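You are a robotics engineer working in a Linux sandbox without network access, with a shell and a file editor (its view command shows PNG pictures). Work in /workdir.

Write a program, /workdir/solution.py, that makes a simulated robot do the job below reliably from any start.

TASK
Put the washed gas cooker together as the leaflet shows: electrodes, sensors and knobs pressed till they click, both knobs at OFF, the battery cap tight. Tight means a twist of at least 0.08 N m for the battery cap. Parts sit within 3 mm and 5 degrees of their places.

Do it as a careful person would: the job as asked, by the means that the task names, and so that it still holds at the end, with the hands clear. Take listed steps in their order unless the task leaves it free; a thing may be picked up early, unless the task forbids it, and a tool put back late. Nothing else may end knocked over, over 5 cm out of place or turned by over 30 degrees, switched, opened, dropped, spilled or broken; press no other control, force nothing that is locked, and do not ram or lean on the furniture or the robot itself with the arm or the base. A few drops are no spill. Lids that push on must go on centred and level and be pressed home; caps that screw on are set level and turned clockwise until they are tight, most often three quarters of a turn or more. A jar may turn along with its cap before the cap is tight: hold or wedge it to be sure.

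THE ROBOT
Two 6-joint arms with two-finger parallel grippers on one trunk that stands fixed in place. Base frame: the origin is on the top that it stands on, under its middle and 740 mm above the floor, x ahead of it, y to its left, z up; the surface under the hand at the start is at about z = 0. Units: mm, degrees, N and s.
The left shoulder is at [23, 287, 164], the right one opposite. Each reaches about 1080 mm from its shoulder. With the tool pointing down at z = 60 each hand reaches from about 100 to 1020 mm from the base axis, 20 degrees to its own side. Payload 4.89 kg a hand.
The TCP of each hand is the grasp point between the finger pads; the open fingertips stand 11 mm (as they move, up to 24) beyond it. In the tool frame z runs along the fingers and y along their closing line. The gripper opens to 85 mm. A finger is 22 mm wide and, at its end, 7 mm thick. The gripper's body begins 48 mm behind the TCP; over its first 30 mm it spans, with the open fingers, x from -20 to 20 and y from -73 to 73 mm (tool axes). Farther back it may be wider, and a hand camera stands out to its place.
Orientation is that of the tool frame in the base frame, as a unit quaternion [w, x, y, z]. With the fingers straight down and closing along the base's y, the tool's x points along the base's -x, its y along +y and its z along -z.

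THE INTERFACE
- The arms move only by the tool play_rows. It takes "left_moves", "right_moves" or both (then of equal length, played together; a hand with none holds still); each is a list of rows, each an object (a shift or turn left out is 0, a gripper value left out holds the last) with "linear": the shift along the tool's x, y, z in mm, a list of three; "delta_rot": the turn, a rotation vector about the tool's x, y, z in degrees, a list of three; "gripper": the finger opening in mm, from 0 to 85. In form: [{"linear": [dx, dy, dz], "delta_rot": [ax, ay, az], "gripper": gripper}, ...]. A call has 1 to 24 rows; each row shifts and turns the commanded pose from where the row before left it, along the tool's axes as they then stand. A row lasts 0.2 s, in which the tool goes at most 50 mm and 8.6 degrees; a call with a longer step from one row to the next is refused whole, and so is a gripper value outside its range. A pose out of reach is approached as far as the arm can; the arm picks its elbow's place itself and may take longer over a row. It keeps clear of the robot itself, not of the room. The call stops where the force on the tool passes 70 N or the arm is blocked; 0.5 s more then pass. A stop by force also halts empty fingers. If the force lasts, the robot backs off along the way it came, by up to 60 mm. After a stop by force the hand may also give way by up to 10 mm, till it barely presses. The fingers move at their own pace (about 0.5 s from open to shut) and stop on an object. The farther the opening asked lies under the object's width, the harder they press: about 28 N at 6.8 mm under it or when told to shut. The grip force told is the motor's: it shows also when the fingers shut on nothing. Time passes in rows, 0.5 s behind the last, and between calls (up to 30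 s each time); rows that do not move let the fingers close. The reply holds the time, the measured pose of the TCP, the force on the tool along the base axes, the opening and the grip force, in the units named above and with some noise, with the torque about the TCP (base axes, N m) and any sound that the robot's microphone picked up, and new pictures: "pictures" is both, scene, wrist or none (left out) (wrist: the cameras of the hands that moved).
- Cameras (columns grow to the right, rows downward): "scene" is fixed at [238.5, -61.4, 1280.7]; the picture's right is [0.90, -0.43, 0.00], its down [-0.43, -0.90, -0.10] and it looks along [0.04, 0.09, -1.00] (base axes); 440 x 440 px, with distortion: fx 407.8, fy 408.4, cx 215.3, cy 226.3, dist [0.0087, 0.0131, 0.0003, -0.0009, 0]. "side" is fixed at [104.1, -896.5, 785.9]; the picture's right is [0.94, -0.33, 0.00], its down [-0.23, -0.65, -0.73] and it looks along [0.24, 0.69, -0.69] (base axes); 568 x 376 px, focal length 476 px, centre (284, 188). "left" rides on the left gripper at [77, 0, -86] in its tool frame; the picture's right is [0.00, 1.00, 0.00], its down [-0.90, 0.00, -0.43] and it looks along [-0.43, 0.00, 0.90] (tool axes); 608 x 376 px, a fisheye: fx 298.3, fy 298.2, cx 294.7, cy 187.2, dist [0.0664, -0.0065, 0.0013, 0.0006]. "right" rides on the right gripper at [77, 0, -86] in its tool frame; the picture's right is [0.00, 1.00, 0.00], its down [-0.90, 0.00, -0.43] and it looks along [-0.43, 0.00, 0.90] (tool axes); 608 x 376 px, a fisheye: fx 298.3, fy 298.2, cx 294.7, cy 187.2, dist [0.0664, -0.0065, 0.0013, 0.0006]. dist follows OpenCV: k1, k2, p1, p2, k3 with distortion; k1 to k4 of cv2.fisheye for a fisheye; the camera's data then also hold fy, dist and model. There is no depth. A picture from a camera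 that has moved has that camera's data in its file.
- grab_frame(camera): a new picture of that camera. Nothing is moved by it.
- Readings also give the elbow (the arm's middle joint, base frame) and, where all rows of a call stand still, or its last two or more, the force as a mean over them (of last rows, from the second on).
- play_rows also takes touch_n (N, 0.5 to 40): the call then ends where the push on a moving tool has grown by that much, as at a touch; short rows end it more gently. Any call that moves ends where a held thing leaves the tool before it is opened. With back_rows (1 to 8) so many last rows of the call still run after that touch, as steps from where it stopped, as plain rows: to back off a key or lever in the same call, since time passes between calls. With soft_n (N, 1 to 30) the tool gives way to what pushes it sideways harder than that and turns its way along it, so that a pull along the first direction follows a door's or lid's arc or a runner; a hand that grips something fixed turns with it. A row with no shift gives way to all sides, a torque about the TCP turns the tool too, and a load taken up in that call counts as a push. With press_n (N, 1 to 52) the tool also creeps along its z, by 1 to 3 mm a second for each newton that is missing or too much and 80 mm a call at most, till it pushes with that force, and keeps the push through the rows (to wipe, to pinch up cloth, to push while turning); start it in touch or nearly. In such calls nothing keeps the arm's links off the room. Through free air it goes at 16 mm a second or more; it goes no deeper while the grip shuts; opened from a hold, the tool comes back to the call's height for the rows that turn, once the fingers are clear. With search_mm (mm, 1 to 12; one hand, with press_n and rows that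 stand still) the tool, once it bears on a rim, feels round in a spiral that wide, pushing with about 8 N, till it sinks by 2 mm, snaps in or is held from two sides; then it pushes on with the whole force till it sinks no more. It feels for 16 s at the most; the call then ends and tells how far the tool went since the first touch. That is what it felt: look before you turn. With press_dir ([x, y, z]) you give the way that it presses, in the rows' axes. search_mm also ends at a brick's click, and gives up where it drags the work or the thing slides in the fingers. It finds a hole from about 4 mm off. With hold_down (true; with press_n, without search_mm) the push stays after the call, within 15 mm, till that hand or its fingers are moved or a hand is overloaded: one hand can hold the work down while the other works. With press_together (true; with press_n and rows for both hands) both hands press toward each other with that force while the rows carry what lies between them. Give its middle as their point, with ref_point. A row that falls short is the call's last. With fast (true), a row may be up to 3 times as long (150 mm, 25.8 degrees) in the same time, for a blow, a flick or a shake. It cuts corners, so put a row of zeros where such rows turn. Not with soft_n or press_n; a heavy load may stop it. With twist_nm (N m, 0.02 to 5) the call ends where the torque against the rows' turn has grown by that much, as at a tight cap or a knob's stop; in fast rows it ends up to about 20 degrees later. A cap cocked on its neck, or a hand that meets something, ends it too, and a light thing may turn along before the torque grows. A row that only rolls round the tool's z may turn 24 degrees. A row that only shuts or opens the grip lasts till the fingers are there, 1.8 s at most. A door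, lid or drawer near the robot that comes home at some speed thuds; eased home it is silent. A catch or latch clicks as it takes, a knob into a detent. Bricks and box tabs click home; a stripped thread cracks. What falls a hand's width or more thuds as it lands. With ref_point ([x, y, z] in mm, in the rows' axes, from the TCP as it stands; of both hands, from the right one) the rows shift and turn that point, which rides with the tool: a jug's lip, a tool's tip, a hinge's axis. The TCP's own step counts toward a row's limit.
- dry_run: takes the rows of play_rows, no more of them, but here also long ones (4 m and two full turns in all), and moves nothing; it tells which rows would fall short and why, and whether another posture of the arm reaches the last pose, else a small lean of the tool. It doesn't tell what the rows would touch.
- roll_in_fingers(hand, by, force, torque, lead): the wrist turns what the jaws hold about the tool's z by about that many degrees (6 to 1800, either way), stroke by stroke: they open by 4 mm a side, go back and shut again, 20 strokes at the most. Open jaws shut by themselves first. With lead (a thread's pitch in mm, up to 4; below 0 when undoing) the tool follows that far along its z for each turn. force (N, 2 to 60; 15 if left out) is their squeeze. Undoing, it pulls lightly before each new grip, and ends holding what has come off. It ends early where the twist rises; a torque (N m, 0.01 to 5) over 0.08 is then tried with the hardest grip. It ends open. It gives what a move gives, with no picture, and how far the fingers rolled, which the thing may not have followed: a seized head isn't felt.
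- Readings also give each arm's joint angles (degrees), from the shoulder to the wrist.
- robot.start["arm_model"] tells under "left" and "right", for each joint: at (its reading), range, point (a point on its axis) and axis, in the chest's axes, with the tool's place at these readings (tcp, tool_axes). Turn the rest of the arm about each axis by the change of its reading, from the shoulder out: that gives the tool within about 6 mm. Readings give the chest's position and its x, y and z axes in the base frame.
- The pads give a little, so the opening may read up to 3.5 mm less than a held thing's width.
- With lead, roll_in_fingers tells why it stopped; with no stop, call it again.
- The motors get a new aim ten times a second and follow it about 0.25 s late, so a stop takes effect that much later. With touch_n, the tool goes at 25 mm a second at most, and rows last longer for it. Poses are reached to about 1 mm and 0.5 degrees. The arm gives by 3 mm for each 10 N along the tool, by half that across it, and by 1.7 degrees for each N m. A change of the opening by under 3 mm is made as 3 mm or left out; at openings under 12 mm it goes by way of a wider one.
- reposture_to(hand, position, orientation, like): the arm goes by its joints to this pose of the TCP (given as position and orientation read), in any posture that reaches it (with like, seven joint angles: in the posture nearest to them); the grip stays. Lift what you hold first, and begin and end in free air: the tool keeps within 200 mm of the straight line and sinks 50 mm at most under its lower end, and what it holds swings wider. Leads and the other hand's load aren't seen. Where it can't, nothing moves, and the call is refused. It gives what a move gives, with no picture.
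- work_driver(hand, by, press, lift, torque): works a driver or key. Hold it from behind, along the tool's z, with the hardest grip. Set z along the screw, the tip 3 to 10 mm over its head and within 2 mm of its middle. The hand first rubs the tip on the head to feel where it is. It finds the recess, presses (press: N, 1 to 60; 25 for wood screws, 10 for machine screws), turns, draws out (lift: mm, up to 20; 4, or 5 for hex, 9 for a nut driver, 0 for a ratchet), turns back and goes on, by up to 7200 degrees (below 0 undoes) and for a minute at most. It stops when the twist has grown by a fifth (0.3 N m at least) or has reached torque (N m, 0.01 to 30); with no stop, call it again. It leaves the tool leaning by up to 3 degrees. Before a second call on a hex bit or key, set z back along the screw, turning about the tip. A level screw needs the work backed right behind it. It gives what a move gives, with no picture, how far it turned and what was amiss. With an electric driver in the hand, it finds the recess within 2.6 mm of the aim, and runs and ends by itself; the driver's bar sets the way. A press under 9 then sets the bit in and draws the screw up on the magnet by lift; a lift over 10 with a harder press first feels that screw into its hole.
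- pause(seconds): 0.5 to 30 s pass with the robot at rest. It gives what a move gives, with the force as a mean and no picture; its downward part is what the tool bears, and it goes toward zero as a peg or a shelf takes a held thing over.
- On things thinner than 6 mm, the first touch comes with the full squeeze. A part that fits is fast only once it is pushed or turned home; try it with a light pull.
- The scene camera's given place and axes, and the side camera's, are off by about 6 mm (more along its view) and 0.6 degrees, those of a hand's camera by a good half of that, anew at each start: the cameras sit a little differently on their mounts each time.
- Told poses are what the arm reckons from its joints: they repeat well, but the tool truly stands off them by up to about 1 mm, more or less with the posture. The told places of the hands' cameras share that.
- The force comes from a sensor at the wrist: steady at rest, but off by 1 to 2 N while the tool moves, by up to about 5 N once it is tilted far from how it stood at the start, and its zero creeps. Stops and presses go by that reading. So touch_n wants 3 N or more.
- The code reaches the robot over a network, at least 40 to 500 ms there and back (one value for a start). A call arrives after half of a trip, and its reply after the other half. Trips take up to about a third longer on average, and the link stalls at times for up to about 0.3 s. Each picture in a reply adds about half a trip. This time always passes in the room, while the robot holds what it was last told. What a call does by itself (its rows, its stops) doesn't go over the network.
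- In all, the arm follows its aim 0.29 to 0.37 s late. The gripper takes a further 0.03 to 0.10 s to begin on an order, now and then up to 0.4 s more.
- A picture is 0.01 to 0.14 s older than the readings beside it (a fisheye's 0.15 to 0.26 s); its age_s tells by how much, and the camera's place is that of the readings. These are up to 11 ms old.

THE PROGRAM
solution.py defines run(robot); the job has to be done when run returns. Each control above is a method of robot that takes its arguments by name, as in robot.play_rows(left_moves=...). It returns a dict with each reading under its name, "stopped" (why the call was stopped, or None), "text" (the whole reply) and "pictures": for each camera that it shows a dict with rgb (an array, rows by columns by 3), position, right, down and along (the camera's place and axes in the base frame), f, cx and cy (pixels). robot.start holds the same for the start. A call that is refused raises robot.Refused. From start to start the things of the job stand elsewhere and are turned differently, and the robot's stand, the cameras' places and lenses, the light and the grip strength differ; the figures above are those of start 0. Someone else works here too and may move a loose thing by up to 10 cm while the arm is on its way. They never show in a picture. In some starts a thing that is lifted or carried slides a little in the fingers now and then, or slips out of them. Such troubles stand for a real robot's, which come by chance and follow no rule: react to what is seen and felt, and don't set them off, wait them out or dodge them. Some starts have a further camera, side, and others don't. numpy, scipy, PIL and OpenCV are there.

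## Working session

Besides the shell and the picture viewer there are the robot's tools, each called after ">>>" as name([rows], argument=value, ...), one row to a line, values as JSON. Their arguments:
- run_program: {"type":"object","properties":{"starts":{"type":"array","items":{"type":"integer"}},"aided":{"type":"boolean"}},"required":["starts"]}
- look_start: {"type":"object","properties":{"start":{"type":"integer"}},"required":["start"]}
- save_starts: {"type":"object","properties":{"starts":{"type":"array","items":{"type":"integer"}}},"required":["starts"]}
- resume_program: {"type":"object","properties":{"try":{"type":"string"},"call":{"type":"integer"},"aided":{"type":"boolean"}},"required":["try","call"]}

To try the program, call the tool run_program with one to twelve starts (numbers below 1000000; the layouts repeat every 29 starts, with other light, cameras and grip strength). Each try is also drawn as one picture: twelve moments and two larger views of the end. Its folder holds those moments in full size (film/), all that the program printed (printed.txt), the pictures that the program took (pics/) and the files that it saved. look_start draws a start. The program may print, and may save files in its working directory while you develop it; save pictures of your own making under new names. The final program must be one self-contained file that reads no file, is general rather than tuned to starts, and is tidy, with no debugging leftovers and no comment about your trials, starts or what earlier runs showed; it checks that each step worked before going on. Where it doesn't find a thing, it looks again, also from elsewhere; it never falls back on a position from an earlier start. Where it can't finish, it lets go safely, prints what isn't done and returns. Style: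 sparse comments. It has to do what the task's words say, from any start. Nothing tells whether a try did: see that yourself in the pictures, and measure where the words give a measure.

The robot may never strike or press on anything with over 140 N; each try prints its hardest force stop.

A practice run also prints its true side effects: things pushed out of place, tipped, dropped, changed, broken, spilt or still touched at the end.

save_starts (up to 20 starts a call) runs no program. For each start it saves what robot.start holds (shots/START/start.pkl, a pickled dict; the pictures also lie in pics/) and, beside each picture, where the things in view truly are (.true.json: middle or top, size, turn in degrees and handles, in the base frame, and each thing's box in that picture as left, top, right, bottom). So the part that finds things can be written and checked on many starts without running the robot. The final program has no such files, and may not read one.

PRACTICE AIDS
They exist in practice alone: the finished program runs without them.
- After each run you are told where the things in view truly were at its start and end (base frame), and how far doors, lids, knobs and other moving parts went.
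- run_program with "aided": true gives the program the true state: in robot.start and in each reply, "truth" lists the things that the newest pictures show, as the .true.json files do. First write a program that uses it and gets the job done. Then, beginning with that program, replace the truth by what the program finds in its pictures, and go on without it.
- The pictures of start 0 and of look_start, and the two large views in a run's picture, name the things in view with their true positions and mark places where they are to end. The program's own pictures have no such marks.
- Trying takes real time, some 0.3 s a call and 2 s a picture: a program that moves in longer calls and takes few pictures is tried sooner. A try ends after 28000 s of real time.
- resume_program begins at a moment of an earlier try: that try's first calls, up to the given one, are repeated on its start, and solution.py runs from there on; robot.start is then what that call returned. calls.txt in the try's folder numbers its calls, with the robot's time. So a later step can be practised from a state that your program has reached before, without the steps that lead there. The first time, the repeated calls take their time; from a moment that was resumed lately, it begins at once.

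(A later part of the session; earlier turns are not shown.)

```bash
cd /workdir && ls -la . src dev && wc -l src/*.py && cat build.sh && cat src/j_job.py
```

```text
.:
total 140
drwxr-xr-x 12 agent agent  4096 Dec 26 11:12 .
drwxr-xr-x 22 root  root   4096 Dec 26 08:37 ..
-rw-r--r--  1 agent agent    48 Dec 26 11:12 .gitignore
drwxr-xr-x  2 agent agent  4096 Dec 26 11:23 __pycache__
-rwxr-xr-x  1 agent agent    92 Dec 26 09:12 build.sh
drwxr-xr-x  2 agent agent  4096 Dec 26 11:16 data
drwxr-xr-x  2 agent agent  4096 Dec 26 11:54 dev
-rw-r--r--  1 agent agent   536 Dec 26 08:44 mont.py
drwxr-xr-x  3 agent agent  4096 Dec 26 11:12 old
drwxr-xr-x  2 agent agent  4096 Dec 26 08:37 pics
drwxr-xr-x 35 agent agent  4096 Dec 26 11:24 runs
drwxr-xr-x 31 agent agent  4096 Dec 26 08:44 shots
-rw-r--r--  1 agent agent 79329 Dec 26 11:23 solution.py
drwxr-xr-x  2 agent agent  4096 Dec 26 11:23 src
drwxr-xr-x  3 agent agent  4096 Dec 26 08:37 start0
drwxr-xr-x  2 agent agent  4096 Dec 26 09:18 v

dev:
total 240
drwxr-xr-x  2 agent agent  4096 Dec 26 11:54 .
drwxr-xr-x 12 agent agent  4096 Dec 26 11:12 ..
-rw-r--r--  1 agent agent  2347 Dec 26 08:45 base0.py
-rw-r--r--  1 agent agent  1093 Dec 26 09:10 body.pkl
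-rw-r--r--  1 agent agent  1441 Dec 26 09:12 e1.py
-rw-r--r--  1 agent agent  4253 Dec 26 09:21 e2.py
-rw-r--r--  1 agent agent   729 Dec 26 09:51 e3.py
-rw-r--r--  1 agent agent  1776 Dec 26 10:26 e4.py
-rw-r--r--  1 agent agent   609 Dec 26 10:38 e5.py
-rw-r--r--  1 agent agent   144 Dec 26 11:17 ed.py
-rw-r--r--  1 agent agent  2110 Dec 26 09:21 exp_common.py
-rw-r--r--  1 agent agent  1719 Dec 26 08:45 geo.py
-rw-r--r--  1 agent agent   887 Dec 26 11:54 inhand.py
-rw-r--r--  1 agent agent  1003 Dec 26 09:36 known0.py
-rw-r--r--  1 agent agent  9045 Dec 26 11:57 load.py
-rw-r--r--  1 agent agent  2159 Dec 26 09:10 m_body.py
-rw-r--r--  1 agent agent  2326 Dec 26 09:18 m_parts.py
-rw-r--r--  1 agent agent  2546 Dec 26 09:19 m_parts2.py
-rw-r--r--  1 agent agent   341 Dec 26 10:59 mkdata.py
-rw-r--r--  1 agent agent   293 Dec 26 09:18 mounts0.pkl
-rw-r--r--  1 agent agent 53218 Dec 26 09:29 selfhits.pkl
-rwxr-xr-x  1 agent agent   260 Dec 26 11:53 show.sh
-rw-r--r--  1 agent agent  1013 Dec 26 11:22 spy.py
-rw-r--r--  1 agent agent  4354 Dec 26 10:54 sv.py
-rw-r--r--  1 agent agent  1297 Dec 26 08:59 t1.py
-rw-r--r--  1 agent agent   603 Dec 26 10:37 t10.py
-rw-r--r--  1 agent agent  2090 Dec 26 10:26 t11.py
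-rw-r--r--  1 agent agent   473 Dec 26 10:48 t12.py
-rw-r--r--  1 agent agent   690 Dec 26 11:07 t13.py
-rw-r--r--  1 agent agent  1474 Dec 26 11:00 t14.py
-rw-r--r--  1 agent agent  1143 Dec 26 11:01 t15.py
-rw-r--r--  1 agent agent   927 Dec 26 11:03 t16.py
-rw-r--r--  1 agent agent   510 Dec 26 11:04 t17.py
-rw-r--r--  1 agent agent   735 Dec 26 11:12 t18.py
-rw-r--r--  1 agent agent   582 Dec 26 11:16 t19.py
-rw-r--r--  1 agent agent   876 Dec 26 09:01 t2.py
-rw-r--r--  1 agent agent   595 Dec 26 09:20 t3.py
-rw-r--r--  1 agent agent  1500 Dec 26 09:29 t4.py
-rw-r--r--  1 agent agent   599 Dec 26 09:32 t5.py
-rw-r--r--  1 agent agent  1493 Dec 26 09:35 t6.py
-rw-r--r--  1 agent agent   570 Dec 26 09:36 t7.py
-rw-r--r--  1 agent agent   505 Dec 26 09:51 t8.py
-rw-r--r--  1 agent agent   632 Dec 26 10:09 t9.py
-rw-r--r--  1 agent agent   451 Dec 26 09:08 t_fk.py

src:
total 112
drwxr-xr-x  2 agent agent  4096 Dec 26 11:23 .
drwxr-xr-x 12 agent agent  4096 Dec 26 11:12 ..
-rw-r--r--  1 agent agent  2085 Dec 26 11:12 a_geom.py
-rw-r--r--  1 agent agent  9751 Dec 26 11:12 b_arm.py
-rw-r--r--  1 agent agent  9673 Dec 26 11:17 c_view.py
-rw-r--r--  1 agent agent 14450 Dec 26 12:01 d_parts.py
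-rw-r--r--  1 agent agent  8892 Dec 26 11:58 e_find.py
-rw-r--r--  1 agent agent  5826 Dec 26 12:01 f_hand.py
-rw-r--r--  1 agent agent  3907 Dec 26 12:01 g_bench.py
-rw-r--r--  1 agent agent 11143 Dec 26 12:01 h_scout.py
-rw-r--r--  1 agent agent  5426 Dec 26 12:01 i_plan.py
-rw-r--r--  1 agent agent 12448 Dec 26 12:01 j_job.py
   93 src/a_geom.py
  195 src/b_arm.py
  195 src/c_view.py
  327 src/d_parts.py
  173 src/e_find.py
  139 src/f_hand.py
   83 src/g_bench.py
  204 src/h_scout.py
   99 src/i_plan.py
  262 src/j_job.py
 1770 total
#!/bin/bash
cd /workdir; cat src/*.py "$@" > solution.py; python3 -m py_compile solution.py


# ---------------------------------------------------------------- the job

class Job:
    def __init__(self, robot):
        self.bench = Bench(robot)
        self.scout, self.planner = Scout(self.bench), Planner(self.bench)
        self.plan = None

    def assemble(self):
        self.scout.get_bearings()
        for seat in self.bench.seats:
            self.fill(seat)

    def fill(self, seat):
        for attempt in range(12):
            self.bench.robot.mark(self, seat, attempt)  #D
            try:
                self.recover()
                self.plan = self.choose(seat)
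                self.take()
                if self.plan.direct:
                    return self.put(seat)
                self.set_down()
            except Trouble as trouble:
                print(f'{seat.kind.name}: {trouble}')
        raise Trouble(f'the {seat.kind.name} could not be fitted')

    def choose(self, seat):
        """Plans for the handiest part of the seat's kind."""
        goal = self.bench.cooker @ seat.pose
        things = [thing for thing in self.bench.loose if thing.kind is seat.kind]
        if not things:
            self.scout.search()
            raise Trouble('it had to be sought')
        plans = list(filter(None, (self.planner.direct(thing, goal) for thing in things if not thing.perched)))
        if all(plan.cost > 36 for plan in plans):
            plans += filter(None, (self.planner.by_way_of_table(thing, goal) for thing in things))
        if not plans:
            raise Trouble('there is no room to grip it')
        plan = min(plans, key=lambda plan: plan.cost + 12 * (not plan.direct))
        print('  plan', 'direct' if plan.direct else 'shift', plan.hand.side, np.round(plan.thing.middle), round(plan.hold.cost, 1), round(plan.hold.width), np.round(rotvec_of(plan.start @ plan.hold.pose)), round(plan.cost, 1), np.round(plan.end[:3, 3]))  #D
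        return plan

    def recover(self):
        """Empties the hands after a step that failed."""
        for hand in self.bench.hands:
            thing = hand.held
            if thing and hand.lost:
                thing.pose = hand.pose @ hand.in_hand
                hand.carry(None)
                print('  LOST at', np.round(thing.middle))  #D
                self.scout.seek_again(thing)
            elif thing:
                poses, costs = self.planner.landings(self.plan, self.planner.free_spots(thing, hand.pose[:3, 3]))
                if not len(poses):
                    raise Trouble('there is no room to put it down')
                self.plan.end = poses[costs.argmin()]
                self.set_down()

    # ------------------------------------------------------------ taking a part

    def take(self):
        plan = self.plan
        thing, hand, hold, kind = plan.thing, plan.hand, plan.hold, plan.thing.kind
        self.bench.park(hand.other)
        self.look_closely()
        G = thing.pose @ hold.pose
        self.reach_down(G)
        hand.grip(0)
        print('  shut', np.round((inverse(G) @ hand.pose)[:3, 3], 1), hand.force, hand.width)  #D
        hand.carry(thing, shift(*-(inverse(G) @ hand.pose)[:3, 3] * [1, 0, 1]) @ inverse(hold.carrying.pose))
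        hand.straight(shift(z=8) @ hand.aim, 4)
        hand.straight(shift(z=42) @ hand.aim, 14)
        print('  lifted', hand.force, hand.width)  #D
        if hand.lost:
            raise Trouble('it is not in the hand')

    def look_closely(self):
        """Measures where the part is, and leaves the open hand before it."""
        thing, hand, hold = self.plan.thing, self.plan.hand, self.plan.hold
        kind, back = thing.kind, hold.pose @ shift(z=-thing.kind.look_back)
        view = thing.lying and self.scout.look_down_on(hand, thing.middle, thing.pose @ back)
        view = self.scout.of_table(view or self.bench.travel(hand, thing.pose @ back, hold.opening, look=True))
        if thing.lying:
            T, met = self.scout.spot(thing, view)
        else:
            T, met, _ = refine([view], thing.edges, thing.pose, (3, 3, 0, 0, 0, 10 * (kind is PAN_SUPPORT)),
                               (8, 5, 3, 2, 1.5, 1.5))
        print('  look', np.round(T[:3, 3], 1), np.round(gap(T, thing.pose), 1), met and round(met, 2), np.round(judge.last[0], 2) if thing.lying else '', thing.doubted)  #D
        if (met or 0) > (0.3 if thing.lying else 0.4):
            thing.pose = T
        elif not thing.doubted:
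            self.scout.seek_again(thing)
            for other in self.bench.loose:
                other.doubted |= other.kind is kind and norm(other.middle - thing.middle) < 4
            raise Trouble('it is not seen where it was')
        if kind is KNOB:
            self.read_knob(view)
        if gap(thing.pose, self.plan.start)[1] > 20 and thing.lying or np.isinf(
                self.planner.ease(hand, thing, hold, [thing.pose])[0]):
            raise Trouble('it lies otherwise than it seemed to')
        if thing.lying:
            self.bench.travel(hand, thing.pose @ back, hold.opening)

    def read_knob(self, view):
        """Finds the line on the knob, and the way the hand has to stand to set it to OFF."""
        plan, thing = self.plan, self.plan.thing
        T, seen = line_up_knob(view, thing.pose)
        twist = heading_of((inverse(thing.pose) @ T)[:3, 0])
        print('  knob line', heading_of(T[:3, 0]), twist, seen)  #D
        if abs(wrap(twist + plan.keying)) > 12:
            thing.pose, thing.lined_up = T, seen > 0.5
            raise Trouble('its line points elsewhere than it seemed to')
        plan.end = plan.end @ turn(Z, -wrap(twist + plan.keying))

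    def reach_down(self, G):
        thing, hand, hold = self.plan.thing, self.plan.hand, self.plan.hold
        if thing.lying:
            hand.straight(shift(z=14) @ G, 12)
            hand.play(line(hand.aim, shift(z=-4) @ G, 1.2), touch_n=3)
        else:
            hand.straight(G @ shift(z=-min(thing.kind.shape.height + 8, 30)))
            hand.play(line(hand.aim, G, 5), touch_n=5)
        print('  at', np.round((inverse(G) @ hand.pose)[:3, 3], 1), hand.force)  #D
        if gap(G, hand.pose)[0] > 4.5:
            hand.straight(G @ shift(z=-thing.kind.look_back))
            self.scout.seek_again(thing)
            raise Trouble('the fingers met something')
        growth = fingertip(hold.width) - fingertip(hold.opening)
        if thing.lying and growth > 0.8:
            hand.play([hand.aim @ shift(z=-growth)])

    def check_hold(self, view):
        """Measures how the part sits in the fingers: it may have slid down in them."""
        hand, kind = self.plan.hand, self.plan.thing.kind
        if hand.lost:
            raise Trouble('it slipped out of the fingers')
        T = hand.pose @ hand.in_hand
        slid, met_slid, _ = refine([view], kind.edges, T, (0.5, 0.5, 4, 0, 0, 0), (10, 7, 5, 3, 2, 1.5))
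        firm, met, _ = refine([view], kind.edges, T, (0.8, 0.8, 0.5, 0, 0, 2 * (kind is PAN_SUPPORT)))
        print('  in hand', np.round((inverse(hand.pose) @ firm - hand.in_hand)[:3, 3], 1), round(met, 2), 'slid', np.round((inverse(T) @ slid)[:3, 3], 1), round(met_slid, 2), hand.width)  #D
        if kind in PINS or met_slid > met + 0.1 and slid[2, 3] < T[2, 3]:
            firm, met = slid, met_slid
        if met > 0.4:
            hand.in_hand = inverse(hand.pose) @ firm

    def set_down(self):
        hand, thing = self.plan.hand, self.plan.thing
        P = self.plan.end @ inverse(hand.in_hand)
        self.bench.travel(hand, shift(z=45) @ P)
        if hand.lost:
            raise Trouble('it slipped out of the fingers')
        hand.straight(shift(z=thing.kind.shape.radius * thing.lying + 8) @ P, 12)
        hand.play(line(hand.aim, shift(z=-3) @ P, 1.5), touch_n=3)
        print('  set down', np.round((hand.pose - P)[:3, 3], 1), hand.force, hand.width)  #D
        thing.pose, thing.doubted = self.plan.end, False
        hand.carry(None)
        hand.grip(hand.width + 12)
        hand.straight(hand.aim @ shift(z=-55))

    # ------------------------------------------------------------ fitting a part

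    def local_cooker(self, view):
        """The cooker's pose as this hand sees it from here."""
        bench = self.bench
        view = view.without(*[apply(t.pose, piece) for t in bench.things if t.seated for piece in t.kind.pieces()])
        C, met, seen = refine([view], cooker_edges, bench.cooker, (1, 1, 0.5, 0.05, 0.05, 0.2), (3, 2, 1.5, 1.5))
        print('  cooker', np.round((C - bench.cooker)[:3, 3], 1), np.round(rotvec_of(inverse(bench.cooker) @ C), 2), round(met, 2), round(seen, 2))  #D
        return C

    def put(self, seat):
        bench, hand, kind, thing = self.bench, self.plan.hand, seat.kind, self.plan.thing
        place = inverse(bench.cooker) @ self.plan.end
        for _ in range(3):
            view = bench.travel(hand, shift(z=kind.entry + 22) @ self.plan.end @ inverse(hand.in_hand), look=True)
            self.check_hold(view)
            C = self.local_cooker(view.without(*[apply(hand.pose @ hand.in_hand, piece) for piece in kind.pieces()]))
            if self.lower(C @ place):
                break
            hand.straight(shift(z=kind.entry + 15) @ hand.aim, 6)
        else:
            raise Trouble('it does not go home')
        if kind is BATTERY_CAP:
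            self.screw()
        thing.pose, thing.seated, seat.thing = bench.cooker @ seat.pose, True, thing
        hand.carry(None)
        hand.grip(self.plan.hold.opening)
        view = hand.view(hand.straight(hand.aim @ shift(z=-kind.look_back), rest=2, pictures='wrist'))
        C = self.local_cooker(view)
        T, met, seen = refine([view], kind.edges, C @ seat.pose, (2, 2, 2, 3, 3, 5 * (kind is PAN_SUPPORT)))
        if kind is KNOB: T = line_up_knob(view, T)[0]  #D
        D = inverse(C @ seat.pose) @ T
        print('  seated', np.round(D[:3, 3], 1), np.round(rotvec_of(D), 1), round(met, 2), round(seen, 2))  #D

    def lower(self, goal):
        """Lowers the held part into its seat and presses it; tells whether it went home."""
        hand, kind = self.plan.hand, self.plan.thing.kind

        def short():
            return (hand.pose @ hand.in_hand)[2, 3] - goal[2, 3]

        def say(what): print('  ' + what, np.round((hand.pose @ hand.in_hand - goal)[:3, 3], 1), hand.force, hand.width, hand.clicked)  #D
        P = goal @ inverse(hand.in_hand)
        hand.exactly(shift(z=kind.entry + 4) @ P, step=10)
        hand.clicked = False
        hand.play(line(hand.aim, shift(z=-4) @ P, 2 if kind.entry < 20 else 4), touch_n=4)
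        say('down')  #D
        if short() > 3 and kind in PINS:
            hand.press(kind.push, search_mm=4)
        else:
            hand.press(kind.push)
        say('pressed')  #D
        if hand.lost:
            raise Trouble('it slipped out of the fingers')
        if hand.clicked and kind.clicks:
            return True
        allowed = 8.5 if kind is BATTERY_CAP else 3
        if short() > allowed:
            self.check_hold(hand.view())
        if short() > allowed and kind not in PINS:
            hand.press(max(kind.push, 9), search_mm=3)
            say('searched')  #D
        if not kind.clicks:
            return short() < allowed
        for _ in range(2):
            if not hand.clicked and short() < 5.5:
                self.press_again()
                say('again')  #D
        return hand.clicked

    def press_again(self):
        """Takes a new grip a little higher up and presses harder."""
        hand = self.plan.hand
        hand.grip(self.plan.hold.opening)
        hand.straight(shift(z=3) @ hand.pose)
        hand.in_hand = inverse(hand.pose) @ shift(z=-3) @ hand.pose @ hand.in_hand
        hand.grip(0)
        hand.press(33)

    def screw(self):
        hand = self.plan.hand
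        for _ in range(6):
            reply = hand.note(self.bench.robot.roll_in_fingers(hand=hand.side, by=720, force=15, torque=0.18, lead=1.5))
            hand.aim = hand.pose
            print('  rolled', np.round(hand.pose[2, 3], 1), reply.get('fingers rolled'), reply['stopped'])  #D
            if reply['stopped'] and abs(reply['fingers rolled']) < 15:
                return
        raise Trouble('it does not come tight')


def run(robot):
    robot = Spy(robot)  #D
    job = Job(robot)
    try:
        job.assemble()
    except Trouble as trouble:
        print('Not done:', trouble)
    except SystemExit:  #D
        pass  #D
    robot.finish(job)  #D
```

```bash
cd /workdir && cat src/d_parts.py src/f_hand.py
```

```text
# ---------------------------------------------------------------- the cooker and its parts
# The cooker's frame lies in the middle of its plate, x to the rear, y to the left.

def tube(bore, radius, height):
    return Shape((bore, 0), (radius, 0), (radius, height), (bore, height))


def facing(yaw, lean=0.0, roll=0.0):
    """A hand that points down. Its camera trails the heading yaw; a positive lean lifts the camera."""
    return turn(Z, yaw) @ turn(X, roll) @ turn(Y, lean) @ DOWN


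@dataclass
class Hold:
    """A way to grip a part: the tool's pose in the part's frame. Shutting may twist the part to the pose shut."""
    pose: np.ndarray
    width: float
    opening: float
    cost: float = 0
    shut: np.ndarray = None

    @property
    def carrying(self):
        return self if self.shut is None else Hold(self.shut, self.width, self.width + 12)


@dataclass(eq=False)
class Kind:
    """A round part. The fingers reach down its widest wall to the height reach."""
    name: str
    colour: str
    shape: Shape
    reach: float
    entry: float
    push: float = 6
    turns = np.arange(0, 360, 15)
    look_back = 55
    round = True

    @property
    def clicks(self):
        return self.push >= 20

    @property
    def thickness(self):
        """What lies between the fingers."""
        return 2 * self.shape.radius if self.shape.bore < 30 else 5

    def edges(self, eye):
        return self.shape.edges(eye)

    def outline(self, eye):
        edges = self.edges(eye)
        return edges[edges[:, 2] > 0.45 * self.shape.height] if eye[2] > 100 else edges

    def skin(self, eye):
        """Points on the surface that show the part's colour."""
        p = self.shape.profile
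        areas = (p[:, 0] ** 2 - np.roll(p[:, 0], -1) ** 2)
        return circle(*(p + np.roll(p, -1, 0))[areas.argmax()] / 2, count=24)[:, :3]

    def restings(self):
        return [shift()]

    def bears(self, T, xy):
        return norm(xy - T[:2, 3]) < self.shape.radius

    def holds(self, thing):
        width, holds = 2 * self.shape.radius, []
        for lean in (0, 12, 22, 32, 42, -12, -22, -32):
            corner = np.sign(lean) * np.interp(abs(lean), (0, 12, 22), (0, 3, 7))
            drop = (11 - abs(corner)) * np.sin(np.radians(abs(lean)))
            pose = shift(z=self.reach + drop) @ facing(0, lean) @ shift(x=corner, z=-fingertip(width))
            holds.append(Hold(pose, width, min(width + 13, 85), abs(lean) / 4 + 12 * (lean != 0 and self in (KNOB, BATTERY_CAP))))
        return holds

    def posts(self, T):
        if tilt_of(T) < 20:
            return self.shape.posts(T[:3, 3])
        spots = apply(T, np.outer(np.linspace(0.1, 0.9, 6) * self.shape.height, Z))
        return [(x, y, 0, self.shape.radius, z + self.shape.radius) for x, y, z in spots]

    def hull(self):
        r, h = self.shape.radius, self.shape.height
        return np.vstack([circle(r, z, count=int(max(6, r / 2)))[:, :3] for z in (0, h)])

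    def pieces(self):
        """Convex pieces that together cover the part."""
        if self.shape.bore < 30:
            return [self.hull()]
        return [np.vstack([compass([a, a + 22.5]) * r + z * Z for r, z in self.shape.profile])
                for a in np.arange(0, 360, 22.5)]

    def patches(self, eye):
        return [(self.colour, self.skin(eye))]


class SpillRing(Kind):
    """Too wide for the jaws; it hangs level when the pads lie flat on its sloping wall."""
    look_back = 85

    def holds(self, thing):
        pose = shift(y=-(self.shape.bore + 9.8), z=9.1) @ facing(0, roll=41) @ shift(z=-fingertip(5))
        return [Hold(pose, 5, 12.5), Hold(pose @ turn(Z, 180), 5, 12.5, 1)]


class PanSupport(Kind):
    """A ring with four fins; it is gripped by one of them."""
    turns = np.arange(0, 360, 90)
    look_back = 120
    round = False

    def restings(self):
        return [turn(Z, yaw) for yaw in range(0, 90, 6)]

    def skin(self, eye):
        return super().skin(eye) + 10.5 * Z

    def edges(self, eye):
        edges = [self.shape.edges(eye - 10.5 * Z) + np.r_[10.5 * Z, 0, 0, 0]]
        for yaw in self.turns:
            T = turn(Z, yaw)
            near = 2.55 * np.sign(apply(inverse(T), eye)[1])
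            edges.append(moved(T, np.vstack([
                segment((31, -near, 58.3), (75, -near, 58.3)), segment((31, near, 46.8), (65, near, 46.8)),
                segment((30.5, -2, 58.3), (30.5, 2, 58.3), 1.3), segment((75.3, -2, 58.3), (75.3, 2, 58.3), 1.3)])))
        return np.vstack(edges)

    def holds(self, thing):
        return [Hold(turn(Z, 0) @ shift(x=-43, z=self.reach) @ facing(yaw, lean) @ shift(z=-fingertip(5)), 5, 20, cost)
                for yaw, lean, cost in ((0, 0, 0), (180, 0, 2), (0, 20, 5), (0, -20, 5), (180, 20, 6), (180, -20, 6))]

    def posts(self, T):
        fins = apply(T, [out * r for out in compass(self.turns) for r in range(33, 76, 8)])
        return [(*T[:2, 3], 67, 76, T[2, 3] + 18)] + [(x, y, 0, 4.5, z + 59) for x, y, z in fins]

    def hull(self):
        return np.vstack([circle(76, 10, count=32)[:, :3]] + [compass(self.turns) * 74 + z * Z for z in (0, 58)])

    def pieces(self):
        fin = [(x, y, z) for y in (-3, 3) for x, z in ((30, 46), (30, 59), (76, 59), (76, 46))]
        leg = list(itertools.product((65, 76), (-3, 3), (0, 59)))
        return ([piece + 10.5 * Z for piece in super().pieces()]
                + [apply(turn(Z, yaw), piece) for yaw in self.turns for piece in (fin, leg)])


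class Rod(Kind):
    """A slim part. Lying (x up), it is gripped with a leaning hand, so that it can be stood up."""

    @property
    def reversal(self):
        """Turns a lying part end for end about the middle of its thick stretch."""
        thick = self.shape.profile[self.shape.profile[:, 0] == self.shape.radius, 1]
        return shift(z=thick.sum()) @ turn(X, 180)

    def restings(self):
        lying = shift(-self.shape.height / 2, 0, self.shape.radius) @ LYING
        return [turn(Z, yaw) @ lying for yaw in range(0, 360, 15)] + [shift()] * (self is BATTERY)

    def holds(self, thing):
        if not thing.lying:
            return super().holds(thing)
        r, holds = self.shape.radius, []
        for lean in (30, 25, 36, 42, 20):
            along = self.reach + min(1.8 * r / np.tan(np.radians(lean)), 19.5)
            pose = shift(0.5 - r, 0, along) @ inverse(LYING) @ facing(180, -lean) @ shift(x=-11, z=-fingertip(2 * r))
            holds.append(Hold(pose, 2 * r, 2 * r + 9, abs(lean - 30) / 3))
        return holds

    def skin(self, eye):
        spots = compass(heading_of(eye) + np.array([-25, 0, 25])) * self.shape.radius
        return np.vstack([spots + Z * z for z in (17, 20, 23, 26)])

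    def patches(self, eye):
        top = circle(self.shape.radius * 0.7, self.shape.profile[:, 1][-4], count=12)[:, :3]
        flank = [(self.colour, self.skin(eye))] * int(eye[2] < 5 * norm(eye[:2]))
        return flank + [('white' if self is BATTERY else self.colour, top)] * int(eye[2] > 2 * norm(eye[:2]))

    def shifting_holds(self):
        """Grips that only lift a lying part out of a tight place: across it, by its ends, or askew."""
        r, length, holds = self.shape.radius, self.shape.height, []
        for yaw, lean, aside in itertools.product(range(0, 360, 15), (0, 15, 30, 42, -15, -30), (0, -5, 5)):
            askew = abs(wrap(yaw, 180))
            sin, cos = np.sin(np.radians(askew)), np.cos(np.radians(askew))
            width = 2 * r if askew <= 45 else length * sin
            if lean and (aside or askew > 50):
                continue
            opening = max(2 * r, min(length, 22 / max(cos, 0.1)) * sin + 2 * r * cos * (askew < 70)) + 9
            pose, shut = (shift(0.5 - r, 0, length * (0.56 if askew < 45 else 0.5)) @ inverse(LYING) @ facing(a, lean)
                          @ shift(x=aside + 9 * np.sign(lean), z=-fingertip(width) - 0.9 * bool(lean))
                          for a in (yaw, yaw - wrap(yaw, 180) * (askew <= 45)))
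            cost = np.interp(askew, (0, 30, 45, 60, 75, 90), (0, 3, 12, 14, 6, 5)) + abs(lean) / 5 + abs(aside) / 2
            holds.append(Hold(pose, width, opening, cost, shut))
        return sorted(holds, key=lambda hold: hold.cost)


class Rack(Kind):
    round = False

    def restings(self):
        return [turn(Z, yaw) for yaw in range(-90, 90, 3)]

    def bears(self, T, xy):
        return np.all(np.abs((xy - T[:2, 3]) @ T[:2, :2]) < (18, 90), -1)

    def skin(self, eye):
        return np.array([(x, y, 17.8) for x in (-11, 11) for y in range(-80, 81, 20)])

    def hull(self):
        return np.array(list(itertools.product((-18, 18), range(-90, 91, 45), (0, 17.8))))

    def edges(self, eye):
        corners = [(18, 90, 17.8), (-18, 90, 17.8), (-18, -90, 17.8), (18, -90, 17.8)]
        return np.vstack([segment(a, b, 5) for a, b in zip(corners, np.roll(corners, 1, 0))]
                         + [circle(2.5, 17.8, (0, y), 10) for y in RACK_HOLES])

    def posts(self, T):
        return [(x, y, 0, 7, 18) for x, y, _ in apply(T, [(x, y, 0) for x in (-11.5, 0, 11.5)
                                                          for y in np.linspace(-84, 84, 21)])]


# Redness, yellowness and lightness against the table's wood: the usual values and their spread.
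COLOURS = {'navy': ((-0.17, -0.39, -1.05), (0.06, 0.1, 0.35)), 'black': ((-0.1, -0.19, -0.8), (0.06, 0.08, 0.35)),
           'grey': ((-0.12, -0.21, 0.1), (0.06, 0.08, 0.4)), 'white': ((-0.1, -0.17, 0.3), (0.06, 0.08, 0.3)),
           'brass': ((0.04, 0.26, 0), (0.09, 0.2, 0.45)), 'copper': ((0.26, 0.1, -0.25), (0.11, 0.13, 0.4)),
           'red': ((0.8, -0.1, -0.5), (0.35, 0.2, 0.5)), 'wood': ((0.08, 0.03, 0), (0.08, 0.1, 0.4)),
           'blue': ((-0.2, -0.3, -0.85), (0.17, 0.22, 0.35))}
PLANES = np.array([4, 8, 13, 18, 24, 50, 58, 66, 70, 75, 80, 85, 112, 120])
LYING = turn(Z, 180) @ turn(Y, -90)
PINS = SENSOR, ELECTRODE = [
    Rod(name, colour, Shape((0, 0), (2.1, 0), (2.1, 9), (4.4, 9), (4.4, 28), (tip, 28), (tip, 33), (0, 33)), 12.5, 9, 24)
    for name, colour, tip in (('flame sensor', 'copper', 1.8), ('spark electrode', 'white', 1.2))]
BATTERY = Rod('battery', 'blue', Shape((0, 0), (7, 0), (7, 48.7), (2.5, 48.7), (2.5, 50), (0, 50)), 40, 42)
BATTERY_CAP = Kind('battery cap', 'red', tube(0, 14.1, 23.8), 8, 11, 4)
BEZEL = Kind('knob bezel', 'grey', Shape((9, 0), (26.4, 0), (26.2, 7), (9, 8.1)), 1.2, 9)
KNOB = Kind('gas knob', 'black', Shape((0, 0), (19.1, 0), (17.7, 23.7), (0, 23.7)), 8, 15, 20)
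PAN_SUPPORT = PanSupport('pan support', 'black', tube(67.6, 75.5, 7), 43, 8)
RACK = Rack('rack', 'wood', tube(0, 18, 18), 0, 0)
RACK_HOLES = (-72, -36, 36, 72)


class Burner:
    def __init__(self, size, y, grown):
        self.centre = np.array([40, y, 0])
        g = grown
        self.disc = Shape((0, 0), (38.8 + g, 0), (38.8 + g, 5.1), (10, 6), (10, 15), (8.4, 17), (0, 17))
        self.sockets = [self.centre + compass(a) * (31.45 + g) for a in (-45, 45)]
        self.cups = self.centre + compass([0, 90, 180, 270]) * 72
        self.stem = np.array([-83, y, 0])
        self.spill_ring = SpillRing(f'{size} spill ring', 'navy', Shape(
            (40.25 + g, 1), (46 + g, 0), (55.9 + g, 14.2), (53.5 + g, 14.2)), 0, 42)
        collar = [(21, 14.7), (20.8, 20.2), (18.2, 20.4), (18.2, 15), (10.9, 15)] if g else [
            (13.5, 14.5), (13.4, 19.8), (11.2, 20)]
        self.head = Kind(f'{size} burner head', 'grey', Shape(
            (10.9, 0), (21.9 + g, 0), (21.9 + g, 14.6), *collar), 3, 12)
        self.flame_ring = Kind(f'{size} flame ring', 'brass', Shape(
            (14.4 + g, 0), (22 + g, 0), (22 + g, 11.5), (15.3 + g, 11)), 2, 7)
        self.cap = Kind(f'{size} burner cap', 'black', Shape(
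            (0, 0), (13 + g, 0), (13 + g, 6.5), (22 + g, 6.5), (22 + g, 14), (0, 14)), 7.5, 8)


BURNERS = [Burner('large', 103, 7.05), Burner('small', -103, 0)]
PLATE = np.array([(130, 209.7, 0), (-130, 209.7, 0), (-130, -209.7, 0), (130, -209.7, 0)])
PLATE_HEIGHT = 61.5
PLATE_RIM = np.vstack([segment(a, b, 6) for a, b in zip(PLATE, np.roll(PLATE, 1, 0))])
BODY = np.vstack([PLATE_RIM[:, :3], PLATE_RIM[:, :3] - PLATE_HEIGHT * Z])
SOCKET, CUP, BATTERY_TUBE = tube(2.6, 5.8, 15.4), tube(6.2, 8.2, 6.6), tube(7.7, 10, 8.1)
STEM = Shape((0, 0), (8.35, 0), (8.35, 6.2), (3, 8), (3, 23.5), (0, 23.5))
FITTINGS = [(BATTERY_TUBE, np.array([-83, 0, 0]))] + [
    fitting for b in BURNERS for fitting in [(b.disc, b.centre), (STEM, b.stem)]
    + [(SOCKET, p) for p in b.sockets] + [(CUP, p) for p in b.cups]]


def cooker_edges(eye):
    return np.vstack([PLATE_RIM] + [circle(3, 0, (-116.3, b.centre[1])) for b in BURNERS]
                     + [shape.edges(eye - p) + np.r_[p, 0, 0, 0] for shape, p in FITTINGS])


@dataclass(eq=False)
class Seat:
    """Where a part belongs, in the cooker's frame."""
    kind: Kind
    pose: np.ndarray
    thing: object = None


def seats():
    """All places, in the leaflet's order."""
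    out = [Seat(kind, frame(b.sockets[i] + 6.5 * Z)) for i, kind in enumerate((SENSOR, ELECTRODE)) for b in BURNERS]
    for name, z in (('spill_ring', 0), ('head', 6), ('flame_ring', 20.6), ('cap', 25.6)):
        out += [Seat(getattr(b, name), frame(b.centre + z * Z)) for b in BURNERS]
    out += [Seat(PAN_SUPPORT, frame(b.centre)) for b in BURNERS]
    out += [Seat(BEZEL, frame(b.stem)) for b in BURNERS] + [Seat(BATTERY, shift(-83, 0, -29.5))]
    return out + [Seat(KNOB, frame(b.stem + 9.6 * Z, 180 * Z)) for b in BURNERS] + [Seat(BATTERY_CAP, shift(-83, 0, 0))]


@dataclass(eq=False)
class Thing:
    kind: Kind
    pose: np.ndarray
    score: float = 1
    seated: bool = False
    doubted: bool = False

    @property
    def lying(self):
        return 50 < tilt_of(self.pose) < 130

    @property
    def perched(self):
        return self.lying and self.middle[2] > self.kind.shape.radius + 3

    @property
    def middle(self):
        return apply(self.pose, Z * self.kind.shape.height / 2)

    def edges(self, eye):
        """A slim part that stands in the rack shows only what is above it."""
        edges = self.kind.edges(eye)
        racked = isinstance(self.kind, Rod) and not self.lying and 2 < self.pose[2, 3] < 12
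        return edges[edges[:, 2] + self.pose[2, 3] > 17.5] if racked else edges

    def turned(self):
        """The poses that look alike, or nearly."""
        return [self.pose] if self.lying else [self.pose @ turn(Z, a) for a in self.kind.turns]


# ---------------------------------------------------------------- driving a hand

PARKED = np.array([-22., -22, 55, 33, 90, 0])


class Hand:
    """One arm with its gripper and camera. It keeps track of the commanded pose, as rows are relative to it."""

    def __init__(self, robot, side, readings):
        self.robot, self.side, self.readings = robot, side, readings
        self.arm = Arm(robot.start['arm_model'][side], np.array(robot.start['chest position']))
        self.aim = self.first_pose = self.pose
        self.mount, self.calibrated = np.zeros(6), False
        self.held = self.in_hand = self.other = None
        self.clicked = False

    def read(self, name):
        return self.readings[f'{self.side}_{name}']

    @property
    def pose(self):
        T = frame(self.read('position'))
        T[:3, :3] = Rotation.from_quat(np.roll(self.read('orientation'), -1)).as_matrix()
        return T

    @property
    def joints(self):
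        return np.delete(self.read('joint angles'), 2)

    @property
    def parked(self):
        return np.abs(self.joints - PARKED).max() < 3

    @property
    def width(self):
        return self.read('width')

    @property
    def force(self):
        return np.array(self.read('contact_force'))

    @property
    def load(self):
        points = apply(self.in_hand, self.held.kind.hull()) if self.held else np.zeros((0, 3))
        return np.column_stack([points, np.zeros(len(points))])

    @property
    def lost(self):
        """Whether the fingers have shut further than the held thing would let them."""
        return self.width < 0.5 * min(self.held.kind.thickness, 16)

    def carry(self, thing, in_hand=None):
        self.held, self.in_hand = thing, in_hand

    def balls(self, q=None):
        groups = self.arm.balls(self.joints if q is None else q, hand_balls(self.width))
        balls = np.vstack([g[0] for g in groups] + [self.arm.column])
        return balls[balls[:, 3] > 8]

    def note(self, reply):
        self.clicked |= any(sound in reply.get('heard', '') for sound in ('snap', 'click'))
        self.readings.update({k: v for k, v in reply.items() if k.startswith(('left_', 'right_'))})
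        return reply

    def play(self, poses=(), rest=0, grip=None, **options):
        """Plays rows through the poses, then rests for some rows. It ends early at a stop."""
        poses = list(poses)
        poses += [poses[-1] if poses else self.aim] * rest
        for i in range(0, len(poses), 24):
            stations = [self.aim] + poses[i:i + 24]
            steps = [inverse(A) @ B for A, B in zip(stations, stations[1:])]
            rows = [{'linear': D[:3, 3].round(4).tolist(), 'delta_rot': rotvec_of(D).round(4).tolist()} for D in steps]
            if grip is not None:
                rows[0]['gripper'] = float(np.clip(grip, 0, 85))
            given = {k: v for k, v in options.items() if k != 'pictures' or i + 24 >= len(poses)}
            reply = self.note(self.robot.play_rows(**{f'{self.side}_moves': rows}, **given))
            far, turned = gap(stations[-1], self.pose)
            if reply['stopped'] or far > 6 or turned > 4:
                self.aim = self.pose
                break
            self.aim = stations[-1]
        return reply

    def settle(self):
        """In free air the commanded pose is where the hand is, but for a little scatter."""
        far, turned = gap(self.aim, self.pose)
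        self.aim = between(self.aim, self.pose, 0.3 if far < 1.3 else 0.9, 0.2 if turned < 0.8 else 0.9)

    def grip(self, width):
        return self.play(rest=1, grip=width)

    def press(self, force, **options):
        """Presses straight down."""
        reply = self.play(rest=8, press_n=force, press_dir=(-self.aim[2, :3]).tolist(), **options)
        self.aim = self.pose
        return reply

    def straight(self, goal, step=20, **options):
        reply = self.play(line(self.aim, goal, step), **options)
        if not reply['stopped'] and gap(goal, self.pose)[0] < 6:
            self.settle()
        return reply

    def exactly(self, goal, within=0.6, step=20):
        """Goes straight to a pose in free air, and once more if the hand came to rest beside it."""
        self.straight(goal, step, rest=1)
        for _ in range(3):
            far, turned = norm((self.pose - goal)[:2, 3]), gap(goal, self.pose)[1]
            if far < within and turned < 0.8:
                break
            self.play([shift(z=2.5) @ goal, goal], rest=1)
            self.settle()

    def follow(self, stations, goal, **options):
        """Goes along a joint-space path that ends at the pose goal, easing in and out."""
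        dense = [self.arm.tool(q) for q in joint_path(stations, 0.4)[1:-1]] + [goal]
        gaps = np.array([gap(A, B) for A, B in zip([self.aim] + dense, dense)])
        used = np.cumsum(np.max(gaps / [44, 7.6], 1))
        marks = np.r_[0.4, np.linspace(1.1, used[-1] - 1.1, int(max(used[-1] - 2.2, 0) + 2)), used[-1] - 0.4]
        marks = np.sort(marks[(marks > 0) & (marks < used[-1])])
        poses = [self.aim]
        for T in [dense[i] for i in np.searchsorted(used, marks)] + [goal]:
            poses += line(poses[-1], T, 49, 8.4)
        reply = self.play(poses[1:], **options)
        far, turned = gap(goal, self.pose)
        if far < 6 and turned < 4:
            self.settle()
        return reply

    def view(self, reply=None):
        if not reply or self.side not in reply['pictures']:
            reply = self.play(rest=2, pictures='wrist')
        view = View(reply['pictures'][self.side], self.mount, self.pose)
        view.hide_fingers(self.width)
        near, far, _ = self.arm.balls(self.joints, hand_balls(self.width))
        view.hide_balls(np.vstack([near[0], far[0, :6], self.arm.column, self.other.balls(), MAST]))
        return view
```

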